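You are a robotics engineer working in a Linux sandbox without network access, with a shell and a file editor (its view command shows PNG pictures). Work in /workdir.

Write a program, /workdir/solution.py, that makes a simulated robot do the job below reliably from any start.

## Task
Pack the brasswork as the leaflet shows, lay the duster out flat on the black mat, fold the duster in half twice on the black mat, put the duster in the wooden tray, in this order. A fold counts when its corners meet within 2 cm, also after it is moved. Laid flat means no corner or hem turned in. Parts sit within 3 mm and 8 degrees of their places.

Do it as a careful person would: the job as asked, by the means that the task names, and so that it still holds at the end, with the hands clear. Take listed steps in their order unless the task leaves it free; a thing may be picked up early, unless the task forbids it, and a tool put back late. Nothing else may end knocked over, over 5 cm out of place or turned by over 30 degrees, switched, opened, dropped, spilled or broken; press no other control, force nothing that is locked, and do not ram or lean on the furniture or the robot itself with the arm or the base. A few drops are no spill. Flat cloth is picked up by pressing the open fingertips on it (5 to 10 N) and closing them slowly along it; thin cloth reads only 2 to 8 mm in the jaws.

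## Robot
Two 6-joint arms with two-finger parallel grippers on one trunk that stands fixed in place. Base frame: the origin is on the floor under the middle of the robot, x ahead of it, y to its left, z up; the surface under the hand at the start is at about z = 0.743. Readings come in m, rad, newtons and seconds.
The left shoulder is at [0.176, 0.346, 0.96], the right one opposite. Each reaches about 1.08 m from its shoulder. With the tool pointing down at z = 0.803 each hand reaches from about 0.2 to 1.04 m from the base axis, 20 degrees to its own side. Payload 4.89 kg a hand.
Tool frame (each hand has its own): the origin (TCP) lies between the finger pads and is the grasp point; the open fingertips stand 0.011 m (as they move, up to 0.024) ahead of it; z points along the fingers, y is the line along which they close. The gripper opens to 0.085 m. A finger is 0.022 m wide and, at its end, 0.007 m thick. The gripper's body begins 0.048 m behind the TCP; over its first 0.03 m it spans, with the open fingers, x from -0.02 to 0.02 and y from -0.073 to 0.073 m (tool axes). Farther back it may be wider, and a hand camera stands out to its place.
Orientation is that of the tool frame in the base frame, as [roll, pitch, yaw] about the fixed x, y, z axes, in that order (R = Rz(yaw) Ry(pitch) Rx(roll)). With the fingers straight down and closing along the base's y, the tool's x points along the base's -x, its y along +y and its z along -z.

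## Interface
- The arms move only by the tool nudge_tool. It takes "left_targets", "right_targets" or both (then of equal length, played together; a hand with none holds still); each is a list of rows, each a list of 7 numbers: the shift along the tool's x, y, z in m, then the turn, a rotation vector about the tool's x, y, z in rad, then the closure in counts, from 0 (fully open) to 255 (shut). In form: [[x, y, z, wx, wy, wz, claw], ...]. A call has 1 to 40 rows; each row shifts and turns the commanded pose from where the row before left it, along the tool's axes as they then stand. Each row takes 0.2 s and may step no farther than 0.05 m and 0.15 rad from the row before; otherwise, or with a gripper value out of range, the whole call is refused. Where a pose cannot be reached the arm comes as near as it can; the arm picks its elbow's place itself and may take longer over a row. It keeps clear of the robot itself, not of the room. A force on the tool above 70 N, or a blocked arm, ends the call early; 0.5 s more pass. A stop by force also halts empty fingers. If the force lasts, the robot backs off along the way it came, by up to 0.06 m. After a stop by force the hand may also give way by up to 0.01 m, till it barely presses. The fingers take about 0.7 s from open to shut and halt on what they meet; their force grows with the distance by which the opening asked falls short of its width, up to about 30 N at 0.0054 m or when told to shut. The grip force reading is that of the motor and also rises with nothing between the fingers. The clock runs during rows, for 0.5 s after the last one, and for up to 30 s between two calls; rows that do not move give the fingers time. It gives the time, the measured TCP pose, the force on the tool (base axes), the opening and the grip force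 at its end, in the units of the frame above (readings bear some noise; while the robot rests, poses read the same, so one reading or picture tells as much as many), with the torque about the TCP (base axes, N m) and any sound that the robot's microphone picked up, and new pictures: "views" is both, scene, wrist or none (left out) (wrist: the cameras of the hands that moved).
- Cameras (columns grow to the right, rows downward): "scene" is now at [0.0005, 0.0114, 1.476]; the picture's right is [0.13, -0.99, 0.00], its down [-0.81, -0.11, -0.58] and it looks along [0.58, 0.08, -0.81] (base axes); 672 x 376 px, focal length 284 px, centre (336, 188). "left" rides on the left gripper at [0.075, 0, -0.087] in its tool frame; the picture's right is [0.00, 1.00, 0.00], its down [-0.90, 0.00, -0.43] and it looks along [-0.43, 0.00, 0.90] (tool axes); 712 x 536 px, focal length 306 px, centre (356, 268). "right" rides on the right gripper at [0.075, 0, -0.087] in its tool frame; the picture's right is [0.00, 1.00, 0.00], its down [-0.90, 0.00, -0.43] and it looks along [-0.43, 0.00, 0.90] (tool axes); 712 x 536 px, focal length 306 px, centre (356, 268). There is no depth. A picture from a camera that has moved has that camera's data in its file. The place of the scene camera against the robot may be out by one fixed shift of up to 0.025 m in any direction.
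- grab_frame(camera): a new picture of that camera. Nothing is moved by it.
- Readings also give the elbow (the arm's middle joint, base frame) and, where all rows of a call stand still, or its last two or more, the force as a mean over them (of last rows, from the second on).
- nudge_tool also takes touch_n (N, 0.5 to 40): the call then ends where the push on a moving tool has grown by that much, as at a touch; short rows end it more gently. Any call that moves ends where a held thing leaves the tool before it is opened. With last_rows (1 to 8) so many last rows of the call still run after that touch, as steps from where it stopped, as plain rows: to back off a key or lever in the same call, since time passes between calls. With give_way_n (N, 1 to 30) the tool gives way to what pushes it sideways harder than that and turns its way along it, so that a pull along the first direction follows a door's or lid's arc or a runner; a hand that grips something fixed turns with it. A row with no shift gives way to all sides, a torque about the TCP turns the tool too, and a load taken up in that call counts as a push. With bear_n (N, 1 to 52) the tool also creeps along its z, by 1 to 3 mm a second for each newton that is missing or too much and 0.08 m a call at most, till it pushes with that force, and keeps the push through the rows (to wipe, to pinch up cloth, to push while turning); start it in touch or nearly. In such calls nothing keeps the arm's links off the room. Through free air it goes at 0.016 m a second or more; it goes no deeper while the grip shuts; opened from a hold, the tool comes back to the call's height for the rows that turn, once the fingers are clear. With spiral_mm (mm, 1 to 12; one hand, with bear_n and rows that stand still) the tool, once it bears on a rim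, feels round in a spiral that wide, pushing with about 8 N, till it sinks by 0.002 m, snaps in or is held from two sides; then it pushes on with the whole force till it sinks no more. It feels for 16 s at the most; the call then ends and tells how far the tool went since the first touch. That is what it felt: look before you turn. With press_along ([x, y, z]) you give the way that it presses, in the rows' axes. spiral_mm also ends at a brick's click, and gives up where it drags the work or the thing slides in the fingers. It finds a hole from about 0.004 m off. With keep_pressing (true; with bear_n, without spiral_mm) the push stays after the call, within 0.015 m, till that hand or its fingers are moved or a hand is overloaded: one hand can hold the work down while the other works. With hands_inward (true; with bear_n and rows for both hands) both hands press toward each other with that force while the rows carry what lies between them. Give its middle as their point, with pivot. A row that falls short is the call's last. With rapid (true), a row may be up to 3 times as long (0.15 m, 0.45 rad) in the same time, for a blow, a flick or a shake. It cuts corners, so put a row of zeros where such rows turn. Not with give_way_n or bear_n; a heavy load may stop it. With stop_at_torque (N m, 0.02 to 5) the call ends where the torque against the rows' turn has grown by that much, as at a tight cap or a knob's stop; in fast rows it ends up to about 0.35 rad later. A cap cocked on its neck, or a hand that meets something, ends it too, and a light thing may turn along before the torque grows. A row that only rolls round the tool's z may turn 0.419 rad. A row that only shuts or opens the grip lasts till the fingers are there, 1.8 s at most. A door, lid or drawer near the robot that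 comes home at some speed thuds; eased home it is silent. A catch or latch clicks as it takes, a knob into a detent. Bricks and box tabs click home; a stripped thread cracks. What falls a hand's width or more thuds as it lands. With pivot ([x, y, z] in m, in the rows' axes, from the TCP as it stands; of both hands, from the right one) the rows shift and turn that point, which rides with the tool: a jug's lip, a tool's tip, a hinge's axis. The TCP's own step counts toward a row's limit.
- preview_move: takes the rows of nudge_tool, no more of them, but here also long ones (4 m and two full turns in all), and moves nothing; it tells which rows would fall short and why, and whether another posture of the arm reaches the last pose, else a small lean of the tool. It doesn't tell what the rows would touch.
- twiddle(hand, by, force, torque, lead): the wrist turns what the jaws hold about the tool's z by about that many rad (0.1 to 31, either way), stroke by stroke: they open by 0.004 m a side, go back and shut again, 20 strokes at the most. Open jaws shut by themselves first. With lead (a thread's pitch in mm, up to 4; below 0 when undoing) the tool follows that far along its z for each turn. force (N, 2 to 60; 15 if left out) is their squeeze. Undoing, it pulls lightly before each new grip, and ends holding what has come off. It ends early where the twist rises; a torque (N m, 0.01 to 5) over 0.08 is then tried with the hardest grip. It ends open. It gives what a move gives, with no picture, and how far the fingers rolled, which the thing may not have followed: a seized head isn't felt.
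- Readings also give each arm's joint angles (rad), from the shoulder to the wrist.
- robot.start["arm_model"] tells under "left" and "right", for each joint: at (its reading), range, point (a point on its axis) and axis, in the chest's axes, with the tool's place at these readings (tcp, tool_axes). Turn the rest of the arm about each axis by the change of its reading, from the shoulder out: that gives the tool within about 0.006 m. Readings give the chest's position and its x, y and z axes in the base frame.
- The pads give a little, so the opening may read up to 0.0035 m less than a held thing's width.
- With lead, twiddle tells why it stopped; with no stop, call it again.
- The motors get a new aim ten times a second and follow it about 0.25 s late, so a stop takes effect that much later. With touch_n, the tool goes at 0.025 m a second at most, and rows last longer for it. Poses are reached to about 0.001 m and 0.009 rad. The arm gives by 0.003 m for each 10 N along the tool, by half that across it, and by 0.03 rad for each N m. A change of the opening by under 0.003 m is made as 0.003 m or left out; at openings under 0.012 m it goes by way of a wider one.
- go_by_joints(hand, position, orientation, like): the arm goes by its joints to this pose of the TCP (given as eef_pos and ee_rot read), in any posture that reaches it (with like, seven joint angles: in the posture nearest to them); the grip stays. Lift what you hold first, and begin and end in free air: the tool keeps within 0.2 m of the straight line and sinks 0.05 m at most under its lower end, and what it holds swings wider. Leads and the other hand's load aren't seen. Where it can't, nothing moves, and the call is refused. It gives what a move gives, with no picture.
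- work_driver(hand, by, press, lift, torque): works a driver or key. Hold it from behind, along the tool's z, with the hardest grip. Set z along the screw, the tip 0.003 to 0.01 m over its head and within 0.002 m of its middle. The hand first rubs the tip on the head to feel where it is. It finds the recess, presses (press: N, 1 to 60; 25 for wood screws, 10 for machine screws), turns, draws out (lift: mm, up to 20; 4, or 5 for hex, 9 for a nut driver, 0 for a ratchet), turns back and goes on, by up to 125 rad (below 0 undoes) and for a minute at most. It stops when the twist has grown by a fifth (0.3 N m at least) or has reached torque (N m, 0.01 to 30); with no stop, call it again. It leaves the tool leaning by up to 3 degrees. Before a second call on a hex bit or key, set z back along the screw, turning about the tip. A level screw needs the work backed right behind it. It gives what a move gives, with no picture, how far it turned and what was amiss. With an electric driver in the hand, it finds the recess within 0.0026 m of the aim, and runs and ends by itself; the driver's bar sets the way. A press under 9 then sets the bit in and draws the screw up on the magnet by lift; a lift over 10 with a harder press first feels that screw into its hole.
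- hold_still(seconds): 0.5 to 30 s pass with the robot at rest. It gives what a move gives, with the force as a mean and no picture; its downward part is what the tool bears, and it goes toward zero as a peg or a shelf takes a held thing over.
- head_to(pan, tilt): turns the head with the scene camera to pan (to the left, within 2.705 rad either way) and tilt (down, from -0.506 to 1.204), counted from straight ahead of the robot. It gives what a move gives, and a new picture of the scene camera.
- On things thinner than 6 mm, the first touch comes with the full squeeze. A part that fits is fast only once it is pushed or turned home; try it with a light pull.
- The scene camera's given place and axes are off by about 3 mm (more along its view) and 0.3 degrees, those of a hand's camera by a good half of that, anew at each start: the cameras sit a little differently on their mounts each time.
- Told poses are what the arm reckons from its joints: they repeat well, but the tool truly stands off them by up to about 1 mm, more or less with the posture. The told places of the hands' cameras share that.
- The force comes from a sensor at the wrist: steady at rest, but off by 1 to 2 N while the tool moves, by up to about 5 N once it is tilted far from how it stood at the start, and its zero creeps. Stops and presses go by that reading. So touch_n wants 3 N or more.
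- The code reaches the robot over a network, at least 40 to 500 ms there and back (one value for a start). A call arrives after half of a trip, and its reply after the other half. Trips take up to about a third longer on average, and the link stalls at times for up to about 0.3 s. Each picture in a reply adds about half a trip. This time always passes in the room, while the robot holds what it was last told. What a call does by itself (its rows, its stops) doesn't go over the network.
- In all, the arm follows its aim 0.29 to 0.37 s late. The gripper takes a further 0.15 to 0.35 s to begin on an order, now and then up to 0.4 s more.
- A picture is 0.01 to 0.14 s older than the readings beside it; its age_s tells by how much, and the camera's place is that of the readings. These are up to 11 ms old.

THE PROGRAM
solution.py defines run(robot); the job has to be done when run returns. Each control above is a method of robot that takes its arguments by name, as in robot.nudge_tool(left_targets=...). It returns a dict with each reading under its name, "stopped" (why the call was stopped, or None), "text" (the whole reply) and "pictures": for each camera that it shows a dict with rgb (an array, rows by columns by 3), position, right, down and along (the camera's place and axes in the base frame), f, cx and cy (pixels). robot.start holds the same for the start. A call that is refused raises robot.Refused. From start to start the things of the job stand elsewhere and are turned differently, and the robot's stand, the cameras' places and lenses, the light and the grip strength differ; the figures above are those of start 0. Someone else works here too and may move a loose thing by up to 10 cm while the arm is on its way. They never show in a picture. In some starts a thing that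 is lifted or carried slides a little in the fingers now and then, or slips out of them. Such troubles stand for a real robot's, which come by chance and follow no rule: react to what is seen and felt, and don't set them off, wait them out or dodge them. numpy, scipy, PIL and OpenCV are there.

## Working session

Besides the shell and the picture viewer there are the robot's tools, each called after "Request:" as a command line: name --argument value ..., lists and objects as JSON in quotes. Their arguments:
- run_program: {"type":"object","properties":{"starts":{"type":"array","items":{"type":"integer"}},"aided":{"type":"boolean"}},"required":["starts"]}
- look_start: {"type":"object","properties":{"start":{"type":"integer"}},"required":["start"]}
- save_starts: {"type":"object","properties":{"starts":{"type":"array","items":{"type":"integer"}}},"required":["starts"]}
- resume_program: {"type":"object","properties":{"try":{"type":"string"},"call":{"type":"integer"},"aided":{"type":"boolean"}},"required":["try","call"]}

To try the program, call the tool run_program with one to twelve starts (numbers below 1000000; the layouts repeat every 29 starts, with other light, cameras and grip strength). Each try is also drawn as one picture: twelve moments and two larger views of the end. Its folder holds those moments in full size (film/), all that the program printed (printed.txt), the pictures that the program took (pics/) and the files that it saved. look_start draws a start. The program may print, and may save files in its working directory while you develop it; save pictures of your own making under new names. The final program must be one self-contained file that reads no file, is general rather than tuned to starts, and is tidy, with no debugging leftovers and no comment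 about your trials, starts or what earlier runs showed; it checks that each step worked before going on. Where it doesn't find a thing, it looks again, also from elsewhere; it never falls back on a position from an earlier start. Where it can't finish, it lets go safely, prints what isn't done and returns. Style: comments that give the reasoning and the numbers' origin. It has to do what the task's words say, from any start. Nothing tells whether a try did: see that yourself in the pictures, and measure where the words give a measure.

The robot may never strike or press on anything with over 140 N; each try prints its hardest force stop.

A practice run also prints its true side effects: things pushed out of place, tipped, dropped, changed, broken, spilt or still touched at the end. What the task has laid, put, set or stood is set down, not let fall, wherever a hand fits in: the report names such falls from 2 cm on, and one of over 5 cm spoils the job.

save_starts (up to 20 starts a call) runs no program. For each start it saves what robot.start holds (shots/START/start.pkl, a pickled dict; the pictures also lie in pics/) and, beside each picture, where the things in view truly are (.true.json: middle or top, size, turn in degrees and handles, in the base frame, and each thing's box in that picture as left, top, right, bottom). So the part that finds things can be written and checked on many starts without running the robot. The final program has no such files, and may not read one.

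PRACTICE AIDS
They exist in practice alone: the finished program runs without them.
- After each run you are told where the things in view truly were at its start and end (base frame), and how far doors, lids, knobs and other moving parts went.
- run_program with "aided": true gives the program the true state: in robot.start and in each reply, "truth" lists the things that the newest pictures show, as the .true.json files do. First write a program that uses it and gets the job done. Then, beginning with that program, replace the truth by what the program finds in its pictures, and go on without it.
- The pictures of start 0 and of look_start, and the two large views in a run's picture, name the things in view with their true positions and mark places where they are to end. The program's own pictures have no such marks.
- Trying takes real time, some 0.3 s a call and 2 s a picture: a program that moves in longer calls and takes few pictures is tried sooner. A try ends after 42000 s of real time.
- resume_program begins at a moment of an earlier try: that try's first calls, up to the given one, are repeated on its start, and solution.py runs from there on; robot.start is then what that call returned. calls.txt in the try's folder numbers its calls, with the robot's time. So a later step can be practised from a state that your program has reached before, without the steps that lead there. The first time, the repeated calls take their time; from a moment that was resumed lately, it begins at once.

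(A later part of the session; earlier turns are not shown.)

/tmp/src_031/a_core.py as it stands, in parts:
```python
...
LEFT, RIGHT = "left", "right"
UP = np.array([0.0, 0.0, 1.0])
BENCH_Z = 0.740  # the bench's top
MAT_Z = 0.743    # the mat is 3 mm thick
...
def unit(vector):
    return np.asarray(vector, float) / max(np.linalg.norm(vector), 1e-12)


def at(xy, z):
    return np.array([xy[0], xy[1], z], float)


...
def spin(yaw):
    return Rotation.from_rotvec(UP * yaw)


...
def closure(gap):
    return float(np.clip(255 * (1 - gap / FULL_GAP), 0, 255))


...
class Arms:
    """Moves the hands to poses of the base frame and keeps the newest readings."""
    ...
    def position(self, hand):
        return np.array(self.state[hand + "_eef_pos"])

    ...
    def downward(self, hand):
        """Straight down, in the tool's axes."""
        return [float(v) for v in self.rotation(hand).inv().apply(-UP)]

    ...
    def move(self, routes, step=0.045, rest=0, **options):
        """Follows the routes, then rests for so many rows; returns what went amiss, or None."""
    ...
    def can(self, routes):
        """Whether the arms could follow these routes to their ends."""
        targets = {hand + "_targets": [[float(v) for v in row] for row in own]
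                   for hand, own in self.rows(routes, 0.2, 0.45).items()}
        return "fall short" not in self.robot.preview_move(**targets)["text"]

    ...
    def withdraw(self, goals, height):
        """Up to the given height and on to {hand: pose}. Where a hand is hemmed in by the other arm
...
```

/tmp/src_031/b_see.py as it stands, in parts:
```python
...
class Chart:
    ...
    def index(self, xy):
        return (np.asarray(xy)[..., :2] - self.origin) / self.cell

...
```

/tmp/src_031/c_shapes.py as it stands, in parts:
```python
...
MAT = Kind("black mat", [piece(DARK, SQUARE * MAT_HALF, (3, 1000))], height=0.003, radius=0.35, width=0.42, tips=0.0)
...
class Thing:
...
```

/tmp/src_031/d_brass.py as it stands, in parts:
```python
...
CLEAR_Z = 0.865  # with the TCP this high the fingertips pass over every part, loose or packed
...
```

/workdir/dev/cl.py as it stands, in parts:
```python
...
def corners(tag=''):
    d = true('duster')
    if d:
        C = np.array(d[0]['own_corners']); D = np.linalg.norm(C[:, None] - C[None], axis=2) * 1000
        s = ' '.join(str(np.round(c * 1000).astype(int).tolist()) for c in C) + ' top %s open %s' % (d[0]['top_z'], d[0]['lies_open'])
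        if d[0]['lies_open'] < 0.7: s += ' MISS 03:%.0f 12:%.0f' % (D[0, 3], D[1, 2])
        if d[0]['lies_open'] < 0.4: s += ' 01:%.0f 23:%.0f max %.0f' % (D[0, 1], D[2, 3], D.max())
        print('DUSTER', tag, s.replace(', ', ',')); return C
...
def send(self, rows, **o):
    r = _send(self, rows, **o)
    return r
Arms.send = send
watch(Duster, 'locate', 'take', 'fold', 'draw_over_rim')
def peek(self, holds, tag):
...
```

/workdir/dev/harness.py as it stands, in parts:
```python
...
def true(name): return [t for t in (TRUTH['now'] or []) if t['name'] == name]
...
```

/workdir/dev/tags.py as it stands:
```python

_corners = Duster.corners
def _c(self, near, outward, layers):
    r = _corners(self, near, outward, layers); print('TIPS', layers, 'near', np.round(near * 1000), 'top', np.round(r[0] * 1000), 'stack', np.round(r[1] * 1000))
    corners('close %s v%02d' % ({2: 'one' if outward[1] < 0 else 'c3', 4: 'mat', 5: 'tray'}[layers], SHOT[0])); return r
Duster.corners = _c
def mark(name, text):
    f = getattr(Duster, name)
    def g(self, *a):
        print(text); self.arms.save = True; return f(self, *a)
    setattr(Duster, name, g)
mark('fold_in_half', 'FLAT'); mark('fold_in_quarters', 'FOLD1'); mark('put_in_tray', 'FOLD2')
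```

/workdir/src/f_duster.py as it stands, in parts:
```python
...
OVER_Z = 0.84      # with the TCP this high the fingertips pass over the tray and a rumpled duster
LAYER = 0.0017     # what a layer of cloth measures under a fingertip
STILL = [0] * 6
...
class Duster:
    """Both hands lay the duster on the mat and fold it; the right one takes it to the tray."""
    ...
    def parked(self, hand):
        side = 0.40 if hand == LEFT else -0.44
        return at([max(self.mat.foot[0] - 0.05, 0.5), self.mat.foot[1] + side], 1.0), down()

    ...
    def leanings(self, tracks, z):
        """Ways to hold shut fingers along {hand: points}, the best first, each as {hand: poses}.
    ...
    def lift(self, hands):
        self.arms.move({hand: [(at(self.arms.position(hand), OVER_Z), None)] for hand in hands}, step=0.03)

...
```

View /tmp/m32.png

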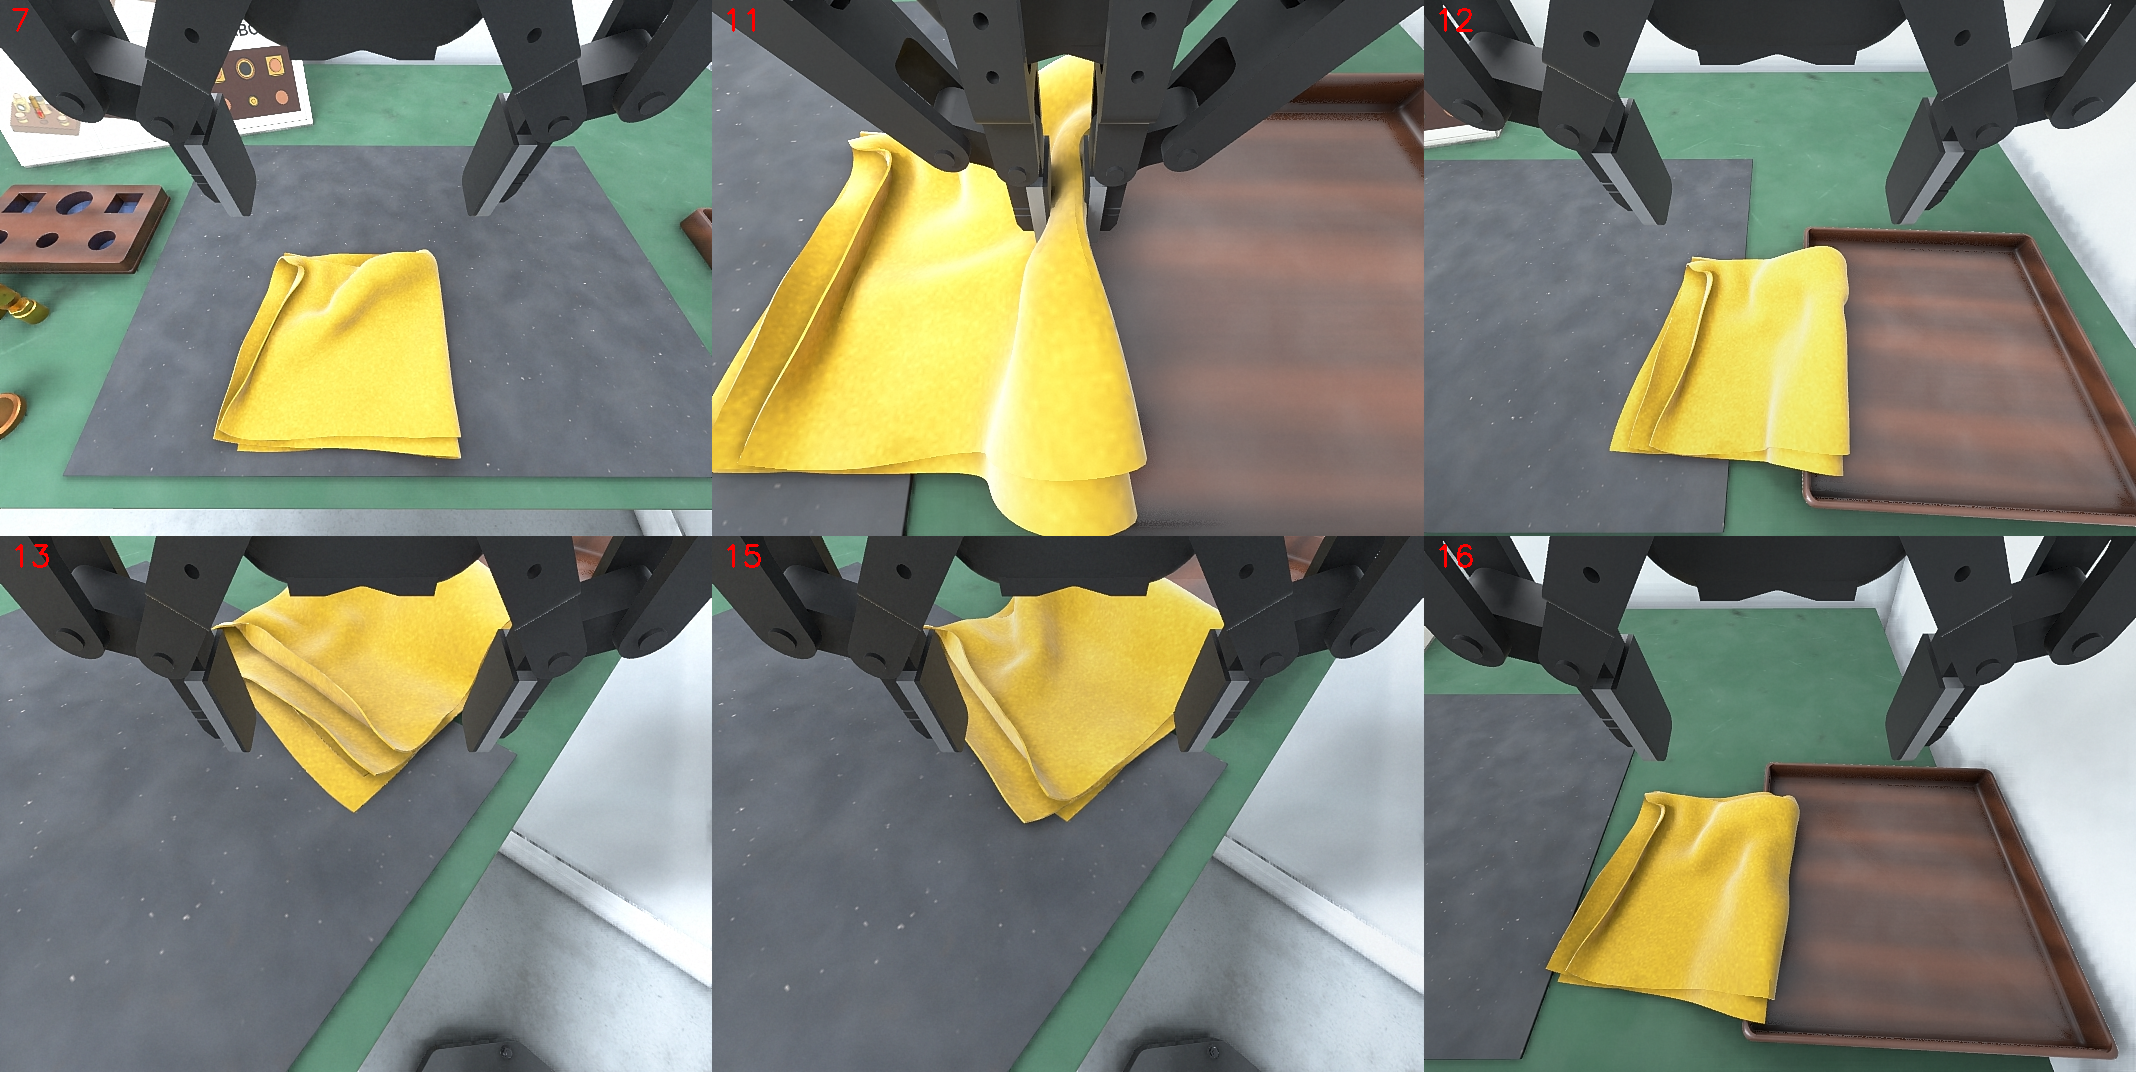

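```bash
cd /workdir; cp src/f_duster.py /tmp/f_half.py; for s in 71 76 72 77; do echo == $s; sed -n '/^STOW/,$p' runs/023_start$s/log.txt | grep -v preview | sed -E "s/'press_along': \[[^]]*\]//" | grep -E "SLID|DUSTER close|TIPS|bear_n|STOP|LOCATE" | cut -c1-200; grep "LOCATE wooden" runs/023_start$s/log.txt | tail -1; done; python - <<'E'
import pickle,numpy as np,cv2,re
rows=[]
for s in (71,76,72,77):
    D=f'runs/023_start{s}'; L=open(D+'/log.txt').read(); L=L[L.index('\nSTOW'):]
    vs=[int(x) for x in re.findall(r'DUSTER close \w+ v(\d+)',L)][:3]
    ims=[]
    for v in vs:
        p=pickle.load(open(f'{D}/v{v:02d}.pkl','rb')); im=np.ascontiguousarray(p['pic']['rgb'][::-1,::-1,::-1][40:400,100:620]); cv2.putText(im,f'{s} v{v}',(10,30),0,1,(0,0,255),2); ims.append(im)
    rows.append(np.hstack(ims+[ims[0]*0]*(3-len(ims))))
cv2.imwrite('/tmp/m23.png',np.vstack(rows))
E
```

```text
== 71
DUSTER close tray v27 [473,-294,746] [472,-325,759] [482,-299,756] [472,-319,748] top 0.789 open 0.25 MISS 03:25 12:28 01:34 23:24 max 34
SLIDE {'r': ([0.492, -0.345], [0.497, -0.326])} (5,) {'force': 3, 'step': 0.005}
  #181 nudge_tool {'bear_n': 3, } R[3] [ 0.4917 -0.3443  0.7762] F[-0.3, -1.6, 1.3] gap 0.0116 t=355.6
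  #182 nudge_tool {'bear_n': 3, } R[4] [ 0.4964 -0.3266  0.7757] F[-1.1, -2.7, 2.9] gap 0.0116 t=357.4
SLID True {'r': [-0.24, 0.36, 0.9]}
DUSTER close tray v28 [480,-276,746] [475,-307,759] [489,-282,756] [478,-301,748] top 0.79 open 0.26 MISS 03:25 12:29 01:34 23:23 max 34
SLIDE {'r': ([0.495, -0.327], [0.503, -0.308])} (5,) {'force': 3, 'step': 0.005}
  #192 nudge_tool {'bear_n': 3, } R[3] [ 0.4949 -0.3261  0.7759] F[-0.7, -1.0, 2.6] gap 0.0120 t=372.1
  #193 nudge_tool {'bear_n': 3, } R[5] [ 0.5031 -0.3077  0.7758] F[-1.2, -2.7, 3.3] gap 0.0124 t=374.0
SLID True {'r': [-0.09, 0.42, 0.9]}
DUSTER close tray v29 [487,-279,746] [429,-320,796] [498,-274,772] [486,-285,755] top 0.8 open 0.27 MISS 03:11 12:86 01:87 23:24 max 87
LOCATE wooden tray [ 0.5587 -0.3994  0.74  ] yaw -0.063 m 0.99 (err mm [0.7 0.6 0. ] tilt 0 yaw -94.0) 
== 76
DUSTER close tray v27 [436,-211,746] [436,-239,762] [438,-217,748] [434,-248,748] top 0.785 open 0.25 MISS 03:37 12:26 01:32 23:31 max 37
SLIDE {'r': ([0.464, -0.267], [0.464, -0.257])} (5,) {'force': 4, 'step': 0.005}
  #184 nudge_tool {'bear_n': 4, } R[3] [ 0.4634 -0.2666  0.7744] F[0.7, -0.3, 2.7] gap 0.0119 t=351.6
  #185 nudge_tool {'bear_n': 4, } R[2] [ 0.4634 -0.2572  0.7742] F[-0.1, -2.9, 4.1] gap 0.0119 t=353.0
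SLID True {'r': [-0.31, 0.31, 0.9]}
DUSTER close tray v28 [438,-201,746] [436,-229,762] [440,-207,749] [435,-238,748] top 0.785 open 0.25 MISS 03:37 12:26 01:32 23:31 max 37
SLIDE {'r': ([0.464, -0.257], [0.465, -0.247])} (5,) {'force': 4, 'step': 0.005}
  #195 nudge_tool {'bear_n': 4, } R[3] [ 0.4634 -0.2563  0.7726] F[0.0, -0.4, -1.5] gap 0.0124 t=367.0
  #196 nudge_tool {'bear_n': 4, } R[2] [ 0.4659 -0.247   0.777 ] F[0.9, -2.6, 10.8] gap 0.0119 t=369.4
SLID True {'r': [-0.31, 0.3, 0.9]}
DUSTER close tray v29 [439,-201,746] [406,-257,746] [434,-201,747] [435,-233,748] top 0.797 open 0.23 MISS 03:32 12:63 01:65 23:32 max 65
LOCATE wooden tray [ 0.5217 -0.3191  0.74  ] yaw -0.001 m 0.94 (err mm [1.7 0.9 0. ] tilt 0 yaw -90.0) 
== 72
DUSTER close tray v23 [358,-216,746] [364,-250,755] [362,-233,749] [362,-231,748] top 0.775 open 0.27 MISS 03:16 12:18 01:36 23:2 max 36
SLIDE {'r': ([0.399, -0.285], [0.395, -0.259])} (5,) {'force': 6, 'step': 0.005}
  #139 nudge_tool {'bear_n': 6, } R[3] [ 0.3991 -0.2843  0.7743] F[-0.6, -2.2, 5.0] gap 0.0120 t=237.4
  #140 nudge_tool {'bear_n': 6, } R[6] [ 0.3944 -0.2592  0.7743] F[0.2, -4.5, 7.1] gap 0.0120 t=239.3
SLID True {'r': [-0.29, 0.32, 0.9]}
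DUSTER close tray v24 [359,-207,747] [361,-226,757] [362,-212,765] [362,-210,765] top 0.775 open 0.26 MISS 03:18 12:16 01:22 23:2 max 22
SLIDE {'r': ([0.396, -0.261], [0.395, -0.244])} (5,) {'force': 6, 'step': 0.005}
  #150 nudge_tool {'bear_n': 6, } R[3] [ 0.3959 -0.2595  0.7746] F[0.8, -1.9, 5.5] gap 0.0116 t=250.3
  #151 nudge_tool {'bear_n': 6, } R[4] [ 0.3948 -0.2447  0.7747] F[0.8, -3.7, 4.9] gap 0.0120 t=251.8
SLID True {'r': [-0.32, 0.3, 0.9]}
DUSTER close tray v25 [360,-207,746] [361,-212,759] [362,-208,772] [362,-206,771] top 0.776 open 0.24 MISS 03:25 12:14 01:14 23:2 max 26
LOCATE wooden tray [ 0.4561 -0.326   0.74  ] yaw 0.013 m 0.97 (err mm [ 0.1 -1.   0. ] tilt 0 yaw -89.0) 
== 77
DUSTER close tray v24 [472,-293,751] [461,-334,756] [466,-307,750] [468,-311,747] top 0.781 open 0.26 MISS 03:19 12:28 01:43 23:5 max 43
SLIDE {'r': ([0.481, -0.354], [0.489, -0.322])} (5,) {'force': 3, 'step': 0.005}
  #151 nudge_tool {'bear_n': 3, } R[3] [ 0.4806 -0.3532  0.7763] F[0.1, 0.5, 0.5] gap 0.0122 t=260.2
  #152 nudge_tool {'bear_n': 3, } R[7] [ 0.4877 -0.3212  0.7763] F[-0.5, -1.7, 3.2] gap 0.0130 t=262.4
SLID True {'r': [-0.24, 0.37, 0.9]}
DUSTER close tray v25 [479,-293,763] [469,-302,753] [473,-293,761] [475,-294,749] top 0.782 open 0.25 MISS 03:15 12:13 01:17 23:12 max 17
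SLIDE {'r': ([0.489, -0.322], [0.496, -0.313])} (5,) {'force': 3, 'step': 0.005}
  #162 nudge_tool {'bear_n': 3, } R[3] [ 0.4891 -0.3211  0.7764] F[0.7, 0.4, 1.3] gap 0.0122 t=275.3
  #163 nudge_tool {'bear_n': 3, } R[3] [ 0.4948 -0.3137  0.7761] F[-0.9, -0.9, 3.1] gap 0.0122 t=276.7
SLID True {'r': [-0.1, 0.42, 0.9]}
DUSTER close tray v26 [479,-293,763] [472,-297,756] [475,-295,764] [475,-294,749] top 0.781 open 0.25 MISS 03:15 12:9 01:11 23:15 max 15
LOCATE wooden tray [ 0.5611 -0.4163  0.74  ] yaw -0.046 m 0.97 (err mm [ 1.1 -0.3  0. ] tilt 0 yaw -93.0) 
```

View /tmp/m23.png

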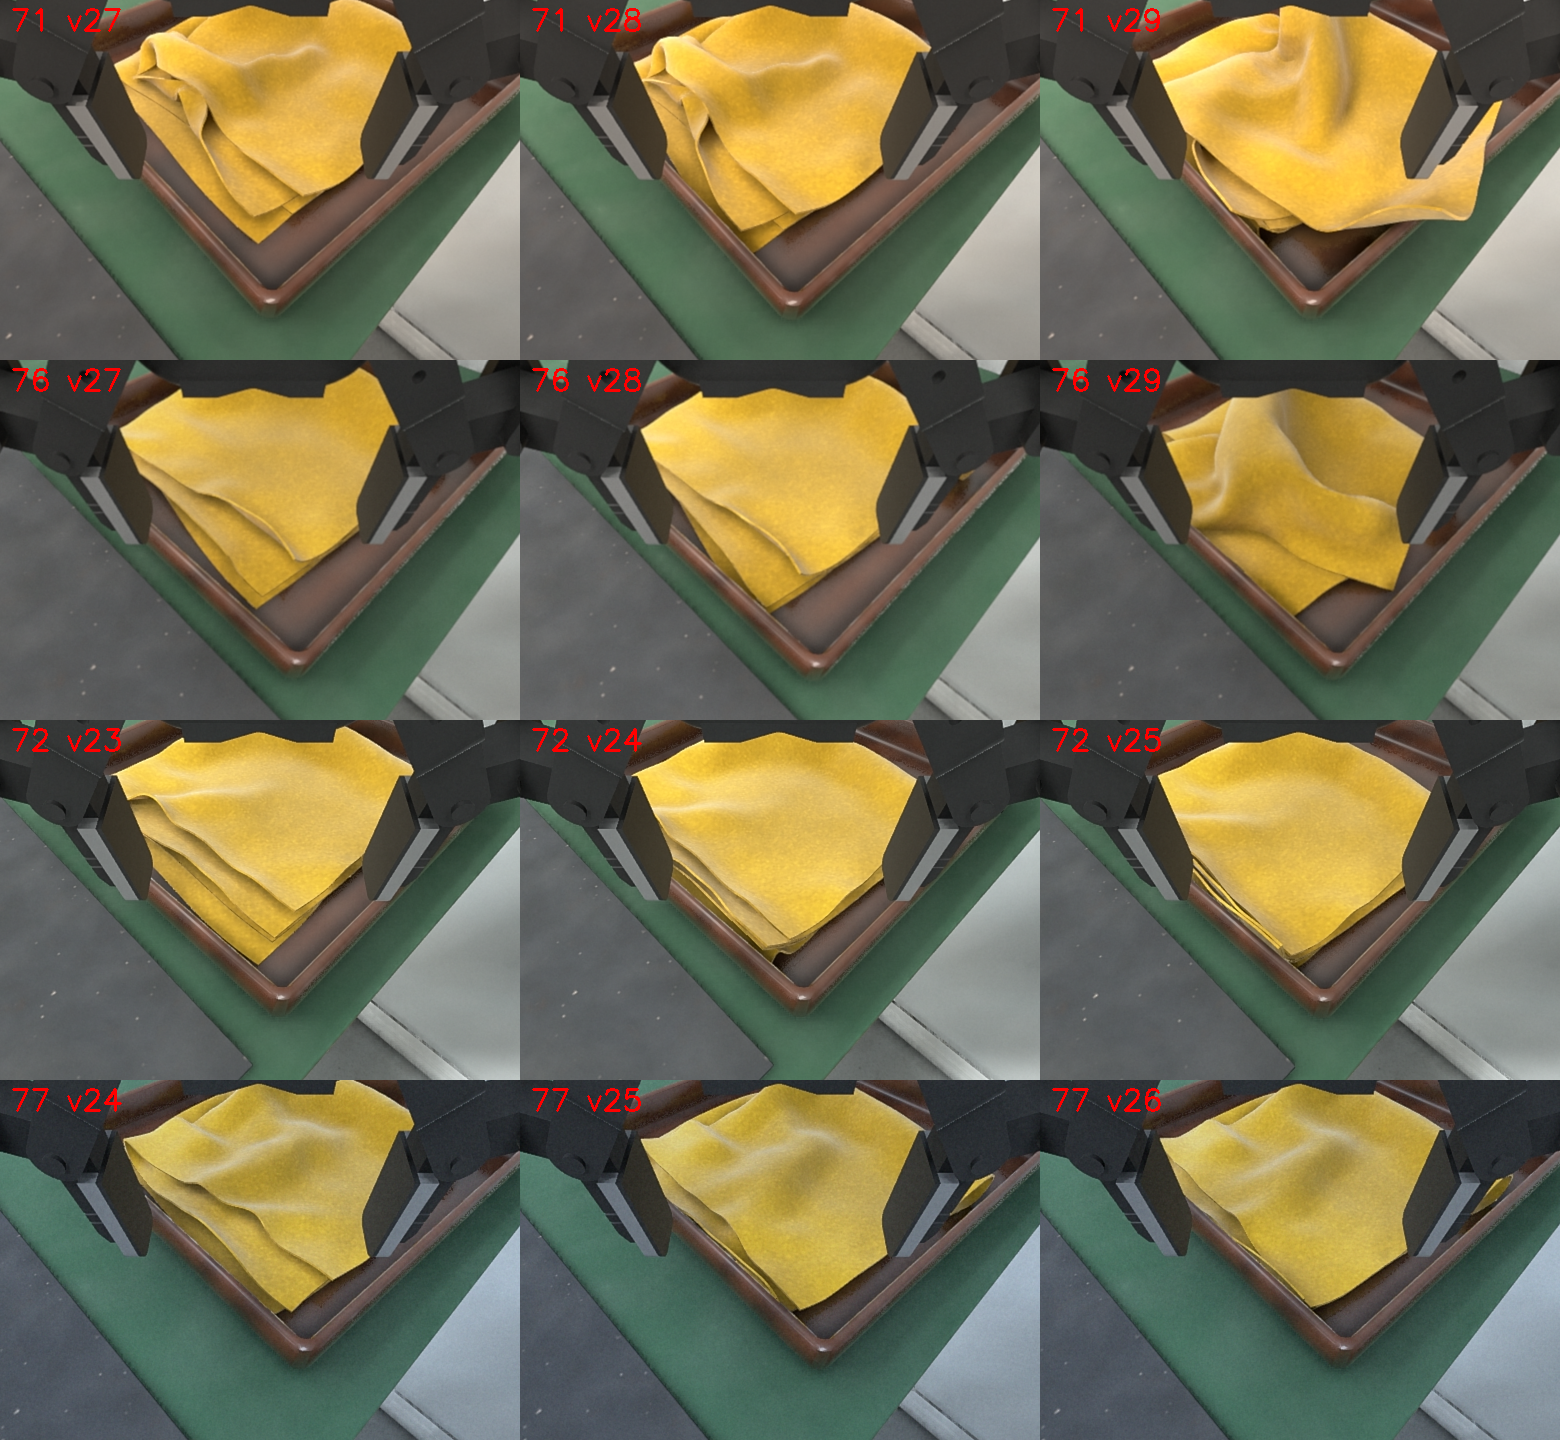

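```bash
cd /workdir; python - <<'E'
import pickle,numpy as np,cv2,glob
ims=[]
for v in (1,2,6):
    p=pickle.load(open(f'runs/032_start222/v{v:02d}.pkl','rb')); im=np.ascontiguousarray(p['pic']['rgb'][::-1,::-1,::-1]); cv2.putText(im,f'222 v{v}',(10,30),0,1,(0,0,255),2); ims.append(im)
fs=sorted(glob.glob('runs/031_start235/pics/*.png')); print([f.split('/')[-1] for f in fs[-12:]])
for f in (fs[-9],fs[-6],fs[-3]):
    im=np.ascontiguousarray(cv2.imread(f)[::-1,::-1]); cv2.putText(im,'235 '+f.split('/')[-1],(10,30),0,1,(0,0,255),2); ims.append(im)
cv2.imwrite('/tmp/m.png',np.vstack([np.hstack(ims[:3]),np.hstack(ims[3:])]))
# the folded duster as seen from above before the stow, in all of run 031
out=[]
for s in range(232,244):
    fs=sorted(glob.glob(f'runs/031_start{s}/pics/*.png')); k=max(i for i,f in enumerate(fs[:-1]) if 'left' in f)
    im=np.ascontiguousarray(cv2.imread(fs[k])[::-1,::-1][200:520,170:550]); cv2.putText(im,str(s),(10,30),0,1,(0,0,255),2); out.append(im)
cv2.imwrite('/tmp/m2.png',np.vstack([np.hstack(out[i:i+4]) for i in (0,4,8)]))
E
```

```text
['239_left.png', '243_left.png', '246_left.png', '274_right.png', '282_left.png', '293_left.png', '296_left.png', '299_right.png', '303_right.png', '324_right.png', '327_right.png', '332_left.png']
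```

View /tmp/m.png

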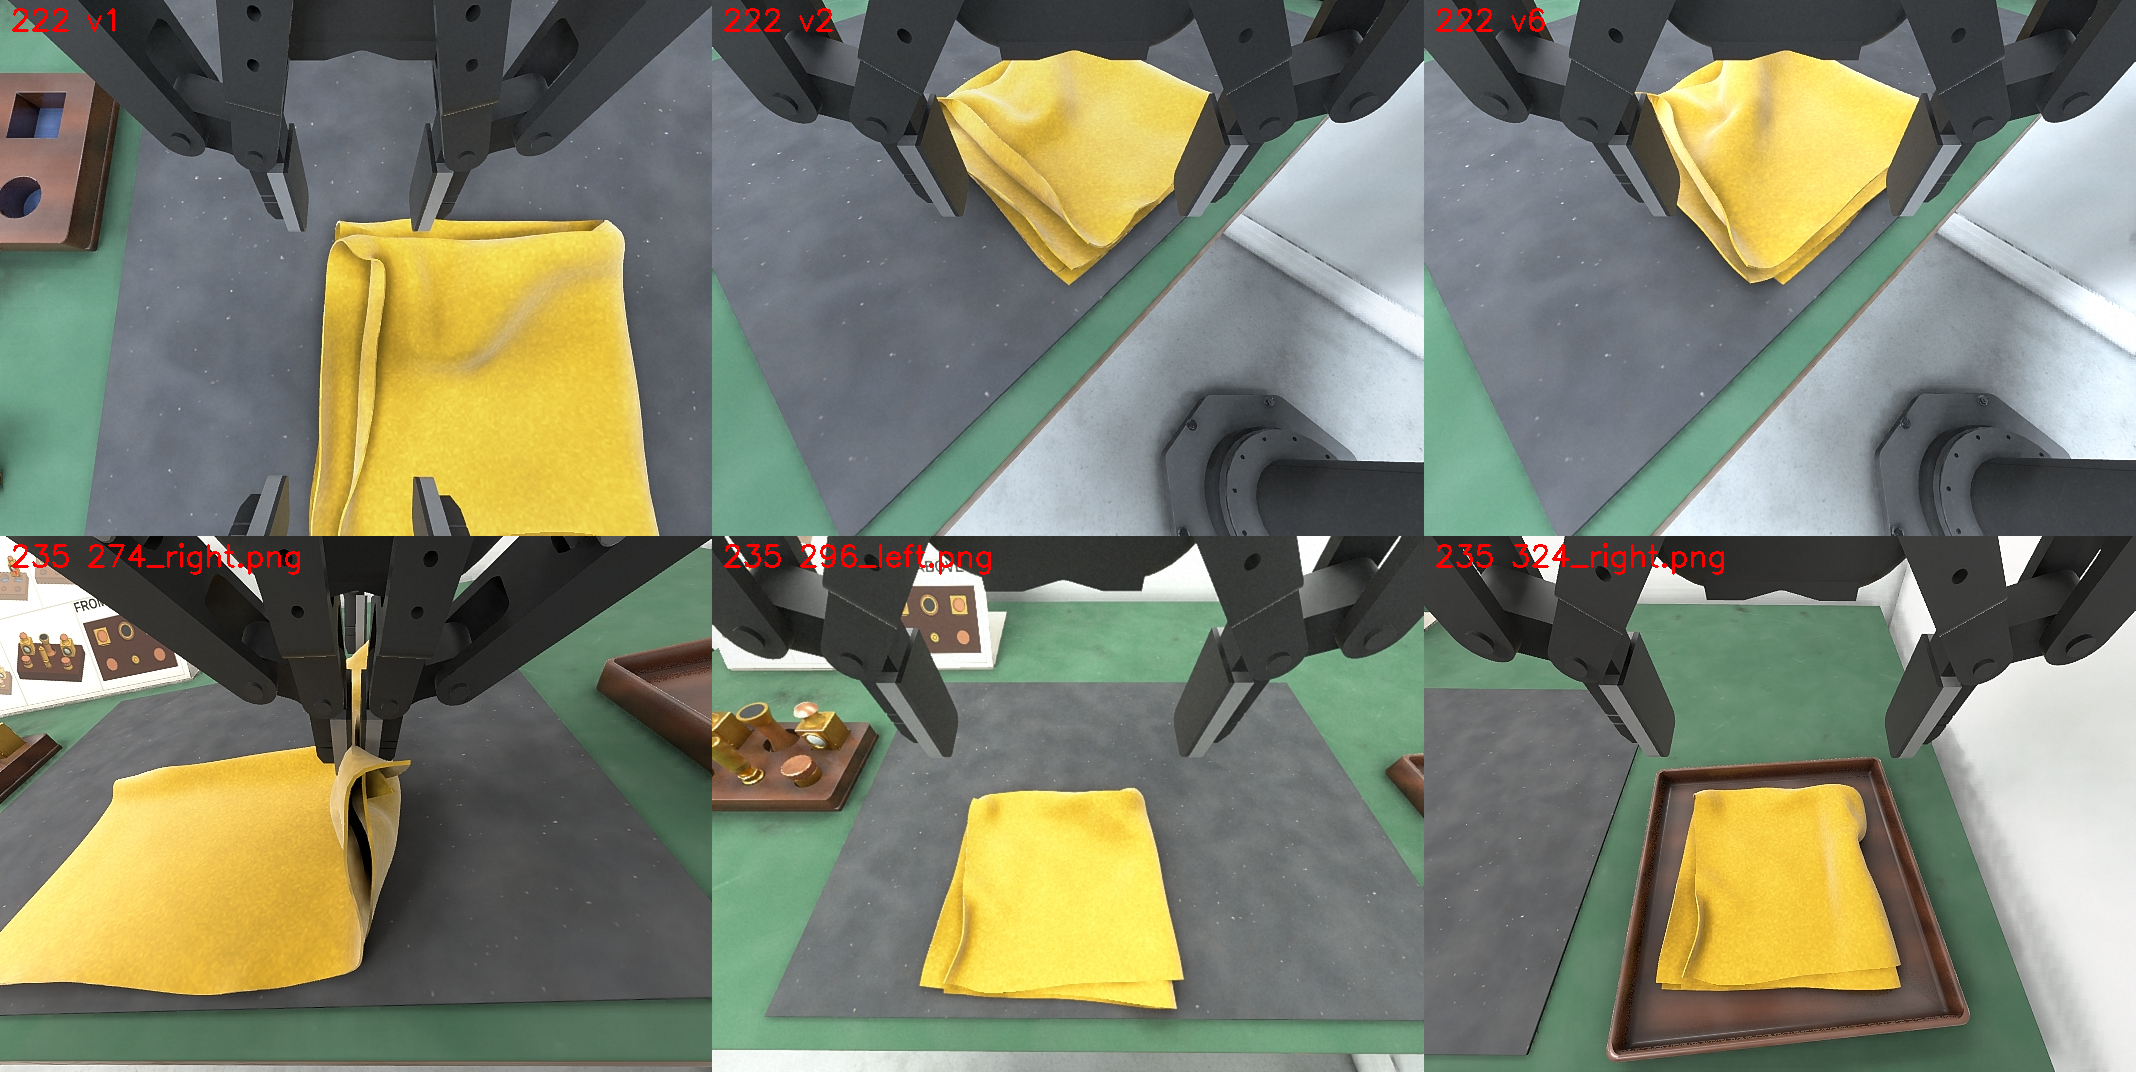

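View /tmp/m2.png

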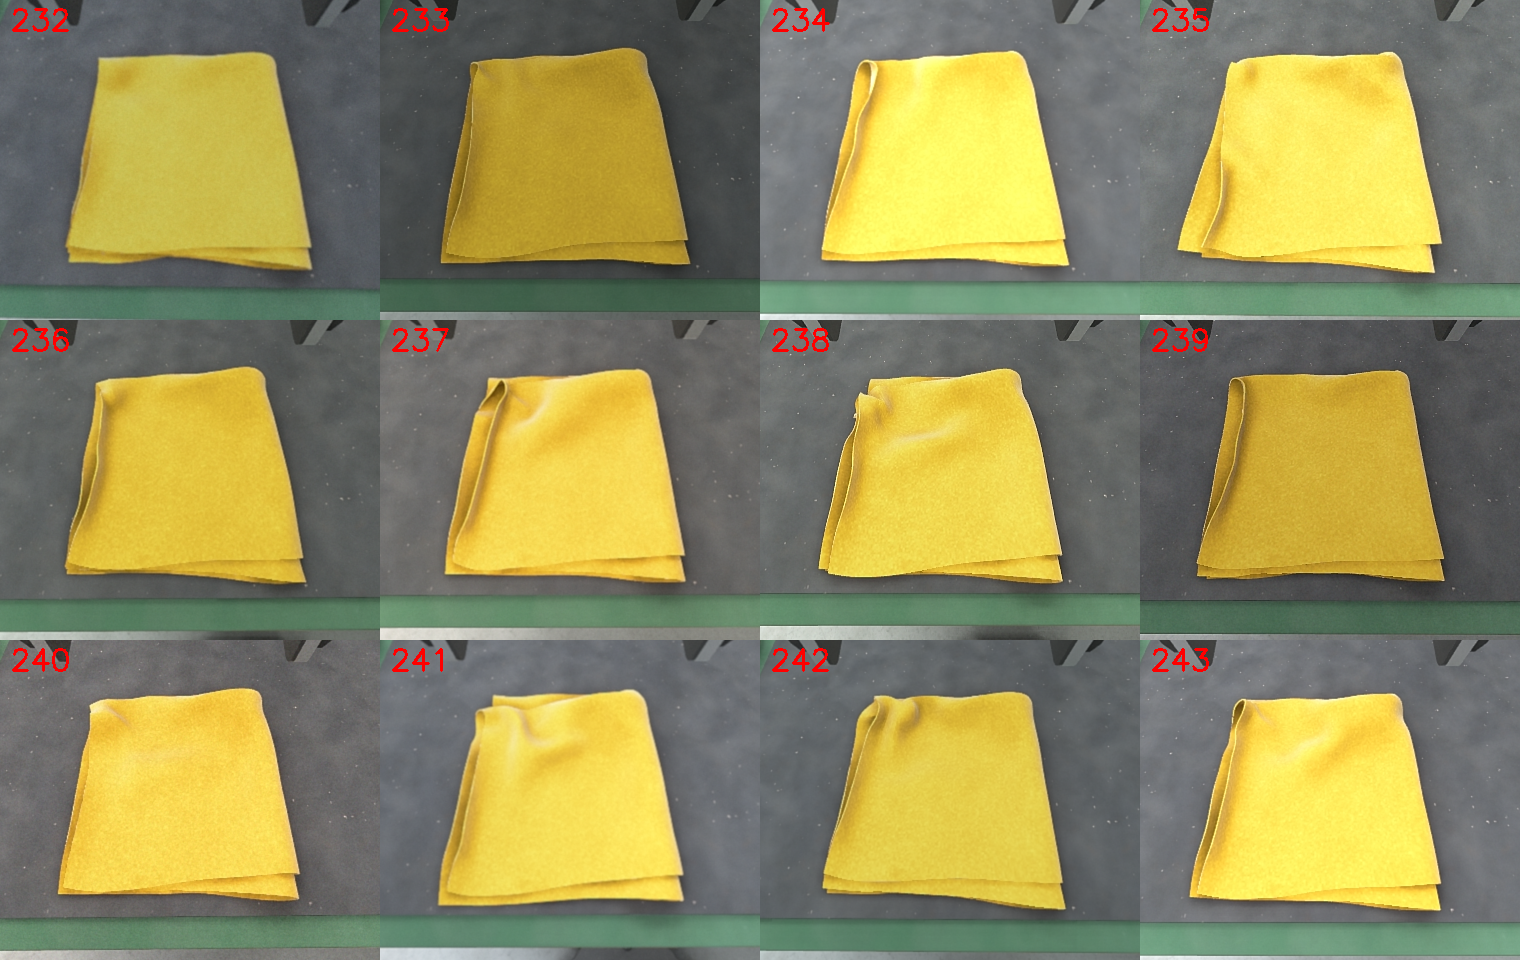

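```bash
cd /workdir; cp /tmp/src_031/f_duster.py src/f_duster.py; sed -i "s/'draw_over_rim')/'stow')/" dev/cl.py; cat > dev/x0.py <<'E'

OUT = []
def rel(tag, B=None):
    C = np.array(true('duster')[0]['own_corners']) * 1000; C = C - C[0]
    f = lambda v: '(' + ','.join('%d' % round(x) for x in v) + ')'
    OUT.append(tag + ''.join(f(C[k] if B is None else np.r_[(C - B)[k, :2], C[k, 2]]) for k in (1, 2, 3))); return C
def skim(d, hand, track, lift=0.002, force=7, layers=4, rows=4):
    """track[0] -> track[1] just above the cloth, press there, then on through the rest."""
    arms = d.arms
    other = LEFT if hand == RIGHT else RIGHT
    arms.withdraw({other: d.parked(other)}, CLEAR_Z)
    for poses in d.leanings({hand: track}, MAT_Z + layers * LAYER)[:24:3]:
        own = poses[hand]
        if arms.can({hand: [(at(own[0][0], OVER_Z), own[0][1]), *own, (at(own[-1][0], OVER_Z), None)]}): break
    arms.claw[hand] = closure(0.012)
    arms.move({hand: [(at(own[0][0], OVER_Z), own[0][1]), (own[0][0] + (lift + 0.008) * UP, None)]})
    arms.move({hand: [(own[0][0] + lift * UP, None), (own[1][0] + lift * UP, None), own[1]]}, step=0.005)
    bear = dict(bear_n=force, press_along=arms.downward(hand))
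    arms.send({hand: [STILL + [arms.claw[hand]]] * rows}, **bear)
    if len(own) > 2: arms.move({hand: [(at(p, arms.position(hand)[2]), None) for p, _ in own[2:]]}, step=0.005, **bear)
    d.lift([hand])
def begin(robot):
    arms = Arms(robot); d = Duster(arms); arms.save = True; d.notes = True
    arms.look(LEFT)
    d.mat = Thing(MAT, at(true('black mat')[0]['top'], BENCH_Z), spin(0))
    rel('start')
    return arms, d, np.array(true('duster')[0]['own_corners'])[0, :2]
E
cat > dev/x1.py <<'E'

@logged
def run(robot):
    arms, d, c0 = begin(robot); out = unit([-1, 1])
    def look(tag):
        top, stack = d.corners(c0, out, 4); rel(tag); OUT.append('seen%s' % np.round((top - c0) * 1000).astype(int).tolist())
    for x, tag in ((0.022, 'near'), (0.065, 'mid'), (0.15, 'far'), (0.022, 'near')):
        skim(d, LEFT, [c0 + [x, -0.055], c0 + [x, -0.018]]); look(tag)
    print('RESULT', ' '.join(OUT))
E
cat > dev/vv.py <<'E'
import sys,pickle,numpy as np,cv2
D=sys.argv[1]; ims=[]
for v in sys.argv[2:]:
    p=pickle.load(open(f'{D}/v{int(v):02d}.pkl','rb')); im=np.ascontiguousarray(p['pic']['rgb'][::-1,::-1,::-1][40:420,130:590]); cv2.putText(im,v,(10,30),0,1,(0,0,255),2); ims.append(im)
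while len(ims)%3: ims.append(ims[0]*0)
cv2.imwrite('/tmp/m.png',np.vstack([np.hstack(ims[i:i+3]) for i in range(0,len(ims),3)]))
E
dev/build.sh dev/cl.py dev/tags.py dev/x0.py dev/x1.py
```

```text
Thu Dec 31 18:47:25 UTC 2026
```

Request:
resume_program --try "028_start222" --call 107 --aided true

```text
start 222: the program ran to its end; ended at 307 s after 42 calls; force stops 0; side effects: none; picture: runs/033_start222/film.png
truly, at the start (base frame, m): engine lamp middle [0.57, 0.479, 0.773], turned 173.0 degrees; safety valve middle [0.466, 0.405, 0.769], turned 52.0 degrees; engine lamp middle [0.53, 0.607, 0.773], turned 13.0 degrees; grease cup middle [0.419, 0.478, 0.758], turned 29.0 degrees; whistle middle [0.56, 0.428, 0.777], turned -68.0 degrees; grease cup middle [0.557, 0.536, 0.758], turned -103.0 degrees; duster middle [0.9, -0.372, 0.741], its own corners [[0.676, -0.209, 0.744], [0.74, -0.586, 0.741], [1.114, -0.53, 0.741], [1.05, -0.153, 0.741]], 100% lying open; black mat top [0.635, 0.05, 0.743], turned 90.0 degrees; brass tray top [0.56, -0.416, 0.745], turned -93.0 degrees; carrying block middle [0.67, 0.445, 0.752], turned -90.0 degrees; leaflet middle [0.938, 0.403, 0.873], turned -75.0 degrees; wooden tray middle [0.56, -0.416, 0.754], turned -93.0 degrees
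truly, at the end (base frame, m): duster middle [0.532, 0.108, 0.748], its own corners [[0.442, 0.199, 0.744], [0.436, 0.194, 0.754], [0.439, 0.198, 0.75], [0.451, 0.198, 0.746]], 27% lying open; brass tray top [0.56, -0.416, 0.745], turned -93.0 degrees; wooden tray middle [0.56, -0.416, 0.754], turned -93.0 degrees
```

```bash
cd /workdir; D=$(ls -d runs/* | tail -1); grep -E "RESULT|STOP|Error" $D/log.txt | cut -c1-600; python dev/vv.py $D 2 3 4 5
```

```text
RESULT start(3,-17,18)(1,-3,12)(9,-1,2) near(1,-8,12)(0,-2,8)(9,-1,2) seen[5, -14] mid(1,-5,11)(0,-1,7)(9,-1,2) seen[-1, -12] far(-6,-5,11)(-3,-1,5)(9,-1,2) seen[-3, -9] near(-6,-5,10)(-3,-1,6)(9,-1,2) seen[-3, -9]
```

View /tmp/m.png

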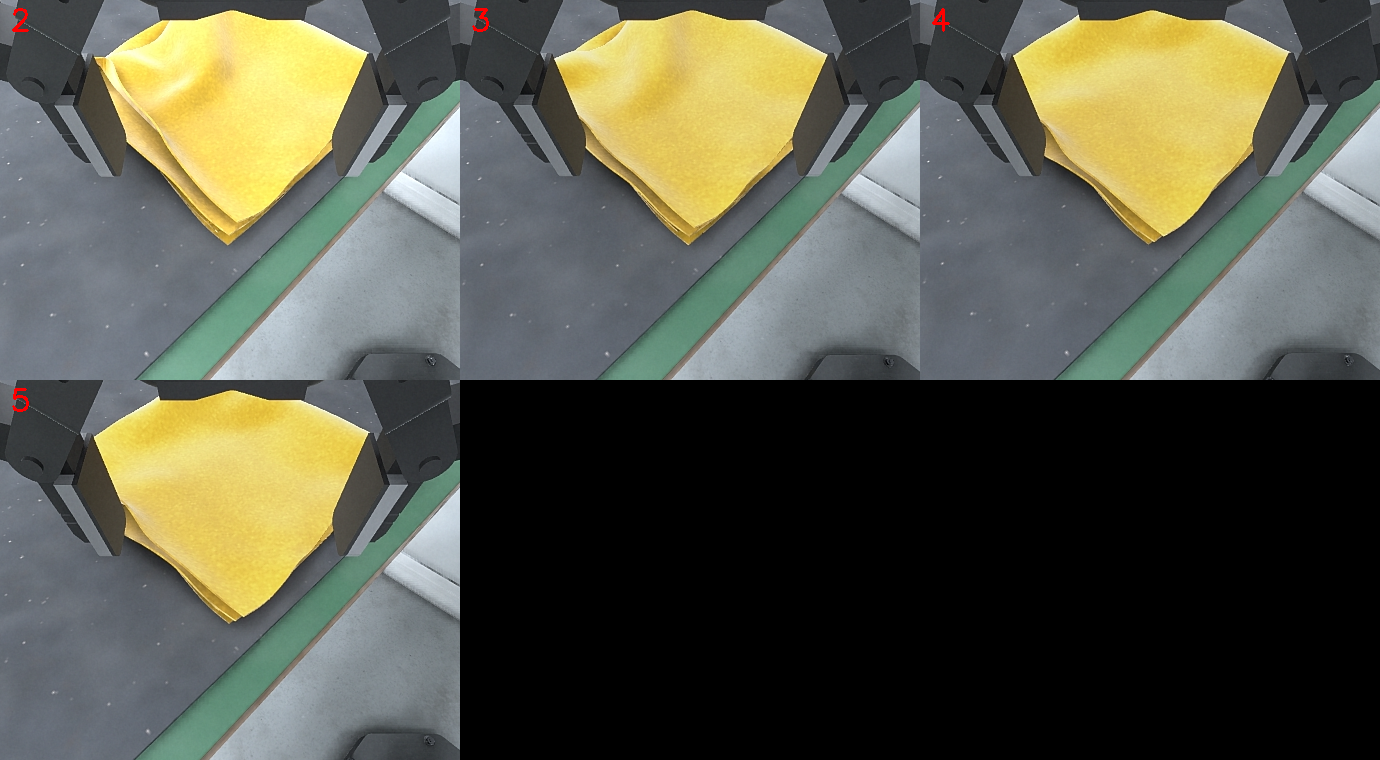

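```bash
cd /workdir; python - <<'E'
import pickle,numpy as np,cv2
ims=[]
for D,v in (('032_start222',10),('030_start222',3),('030_start222',4),('030_start222',5)):
    p=pickle.load(open(f'runs/{D}/v{v:02d}.pkl','rb')); im=np.ascontiguousarray(p['pic']['rgb'][::-1,::-1,::-1]); cv2.putText(im,f'{D} v{v}',(10,30),0,1,(0,0,255),2); ims.append(im)
cv2.imwrite('/tmp/m.png',np.vstack([np.hstack(ims[:2]),np.hstack(ims[2:])]))
E
```

```text
(no output)
```

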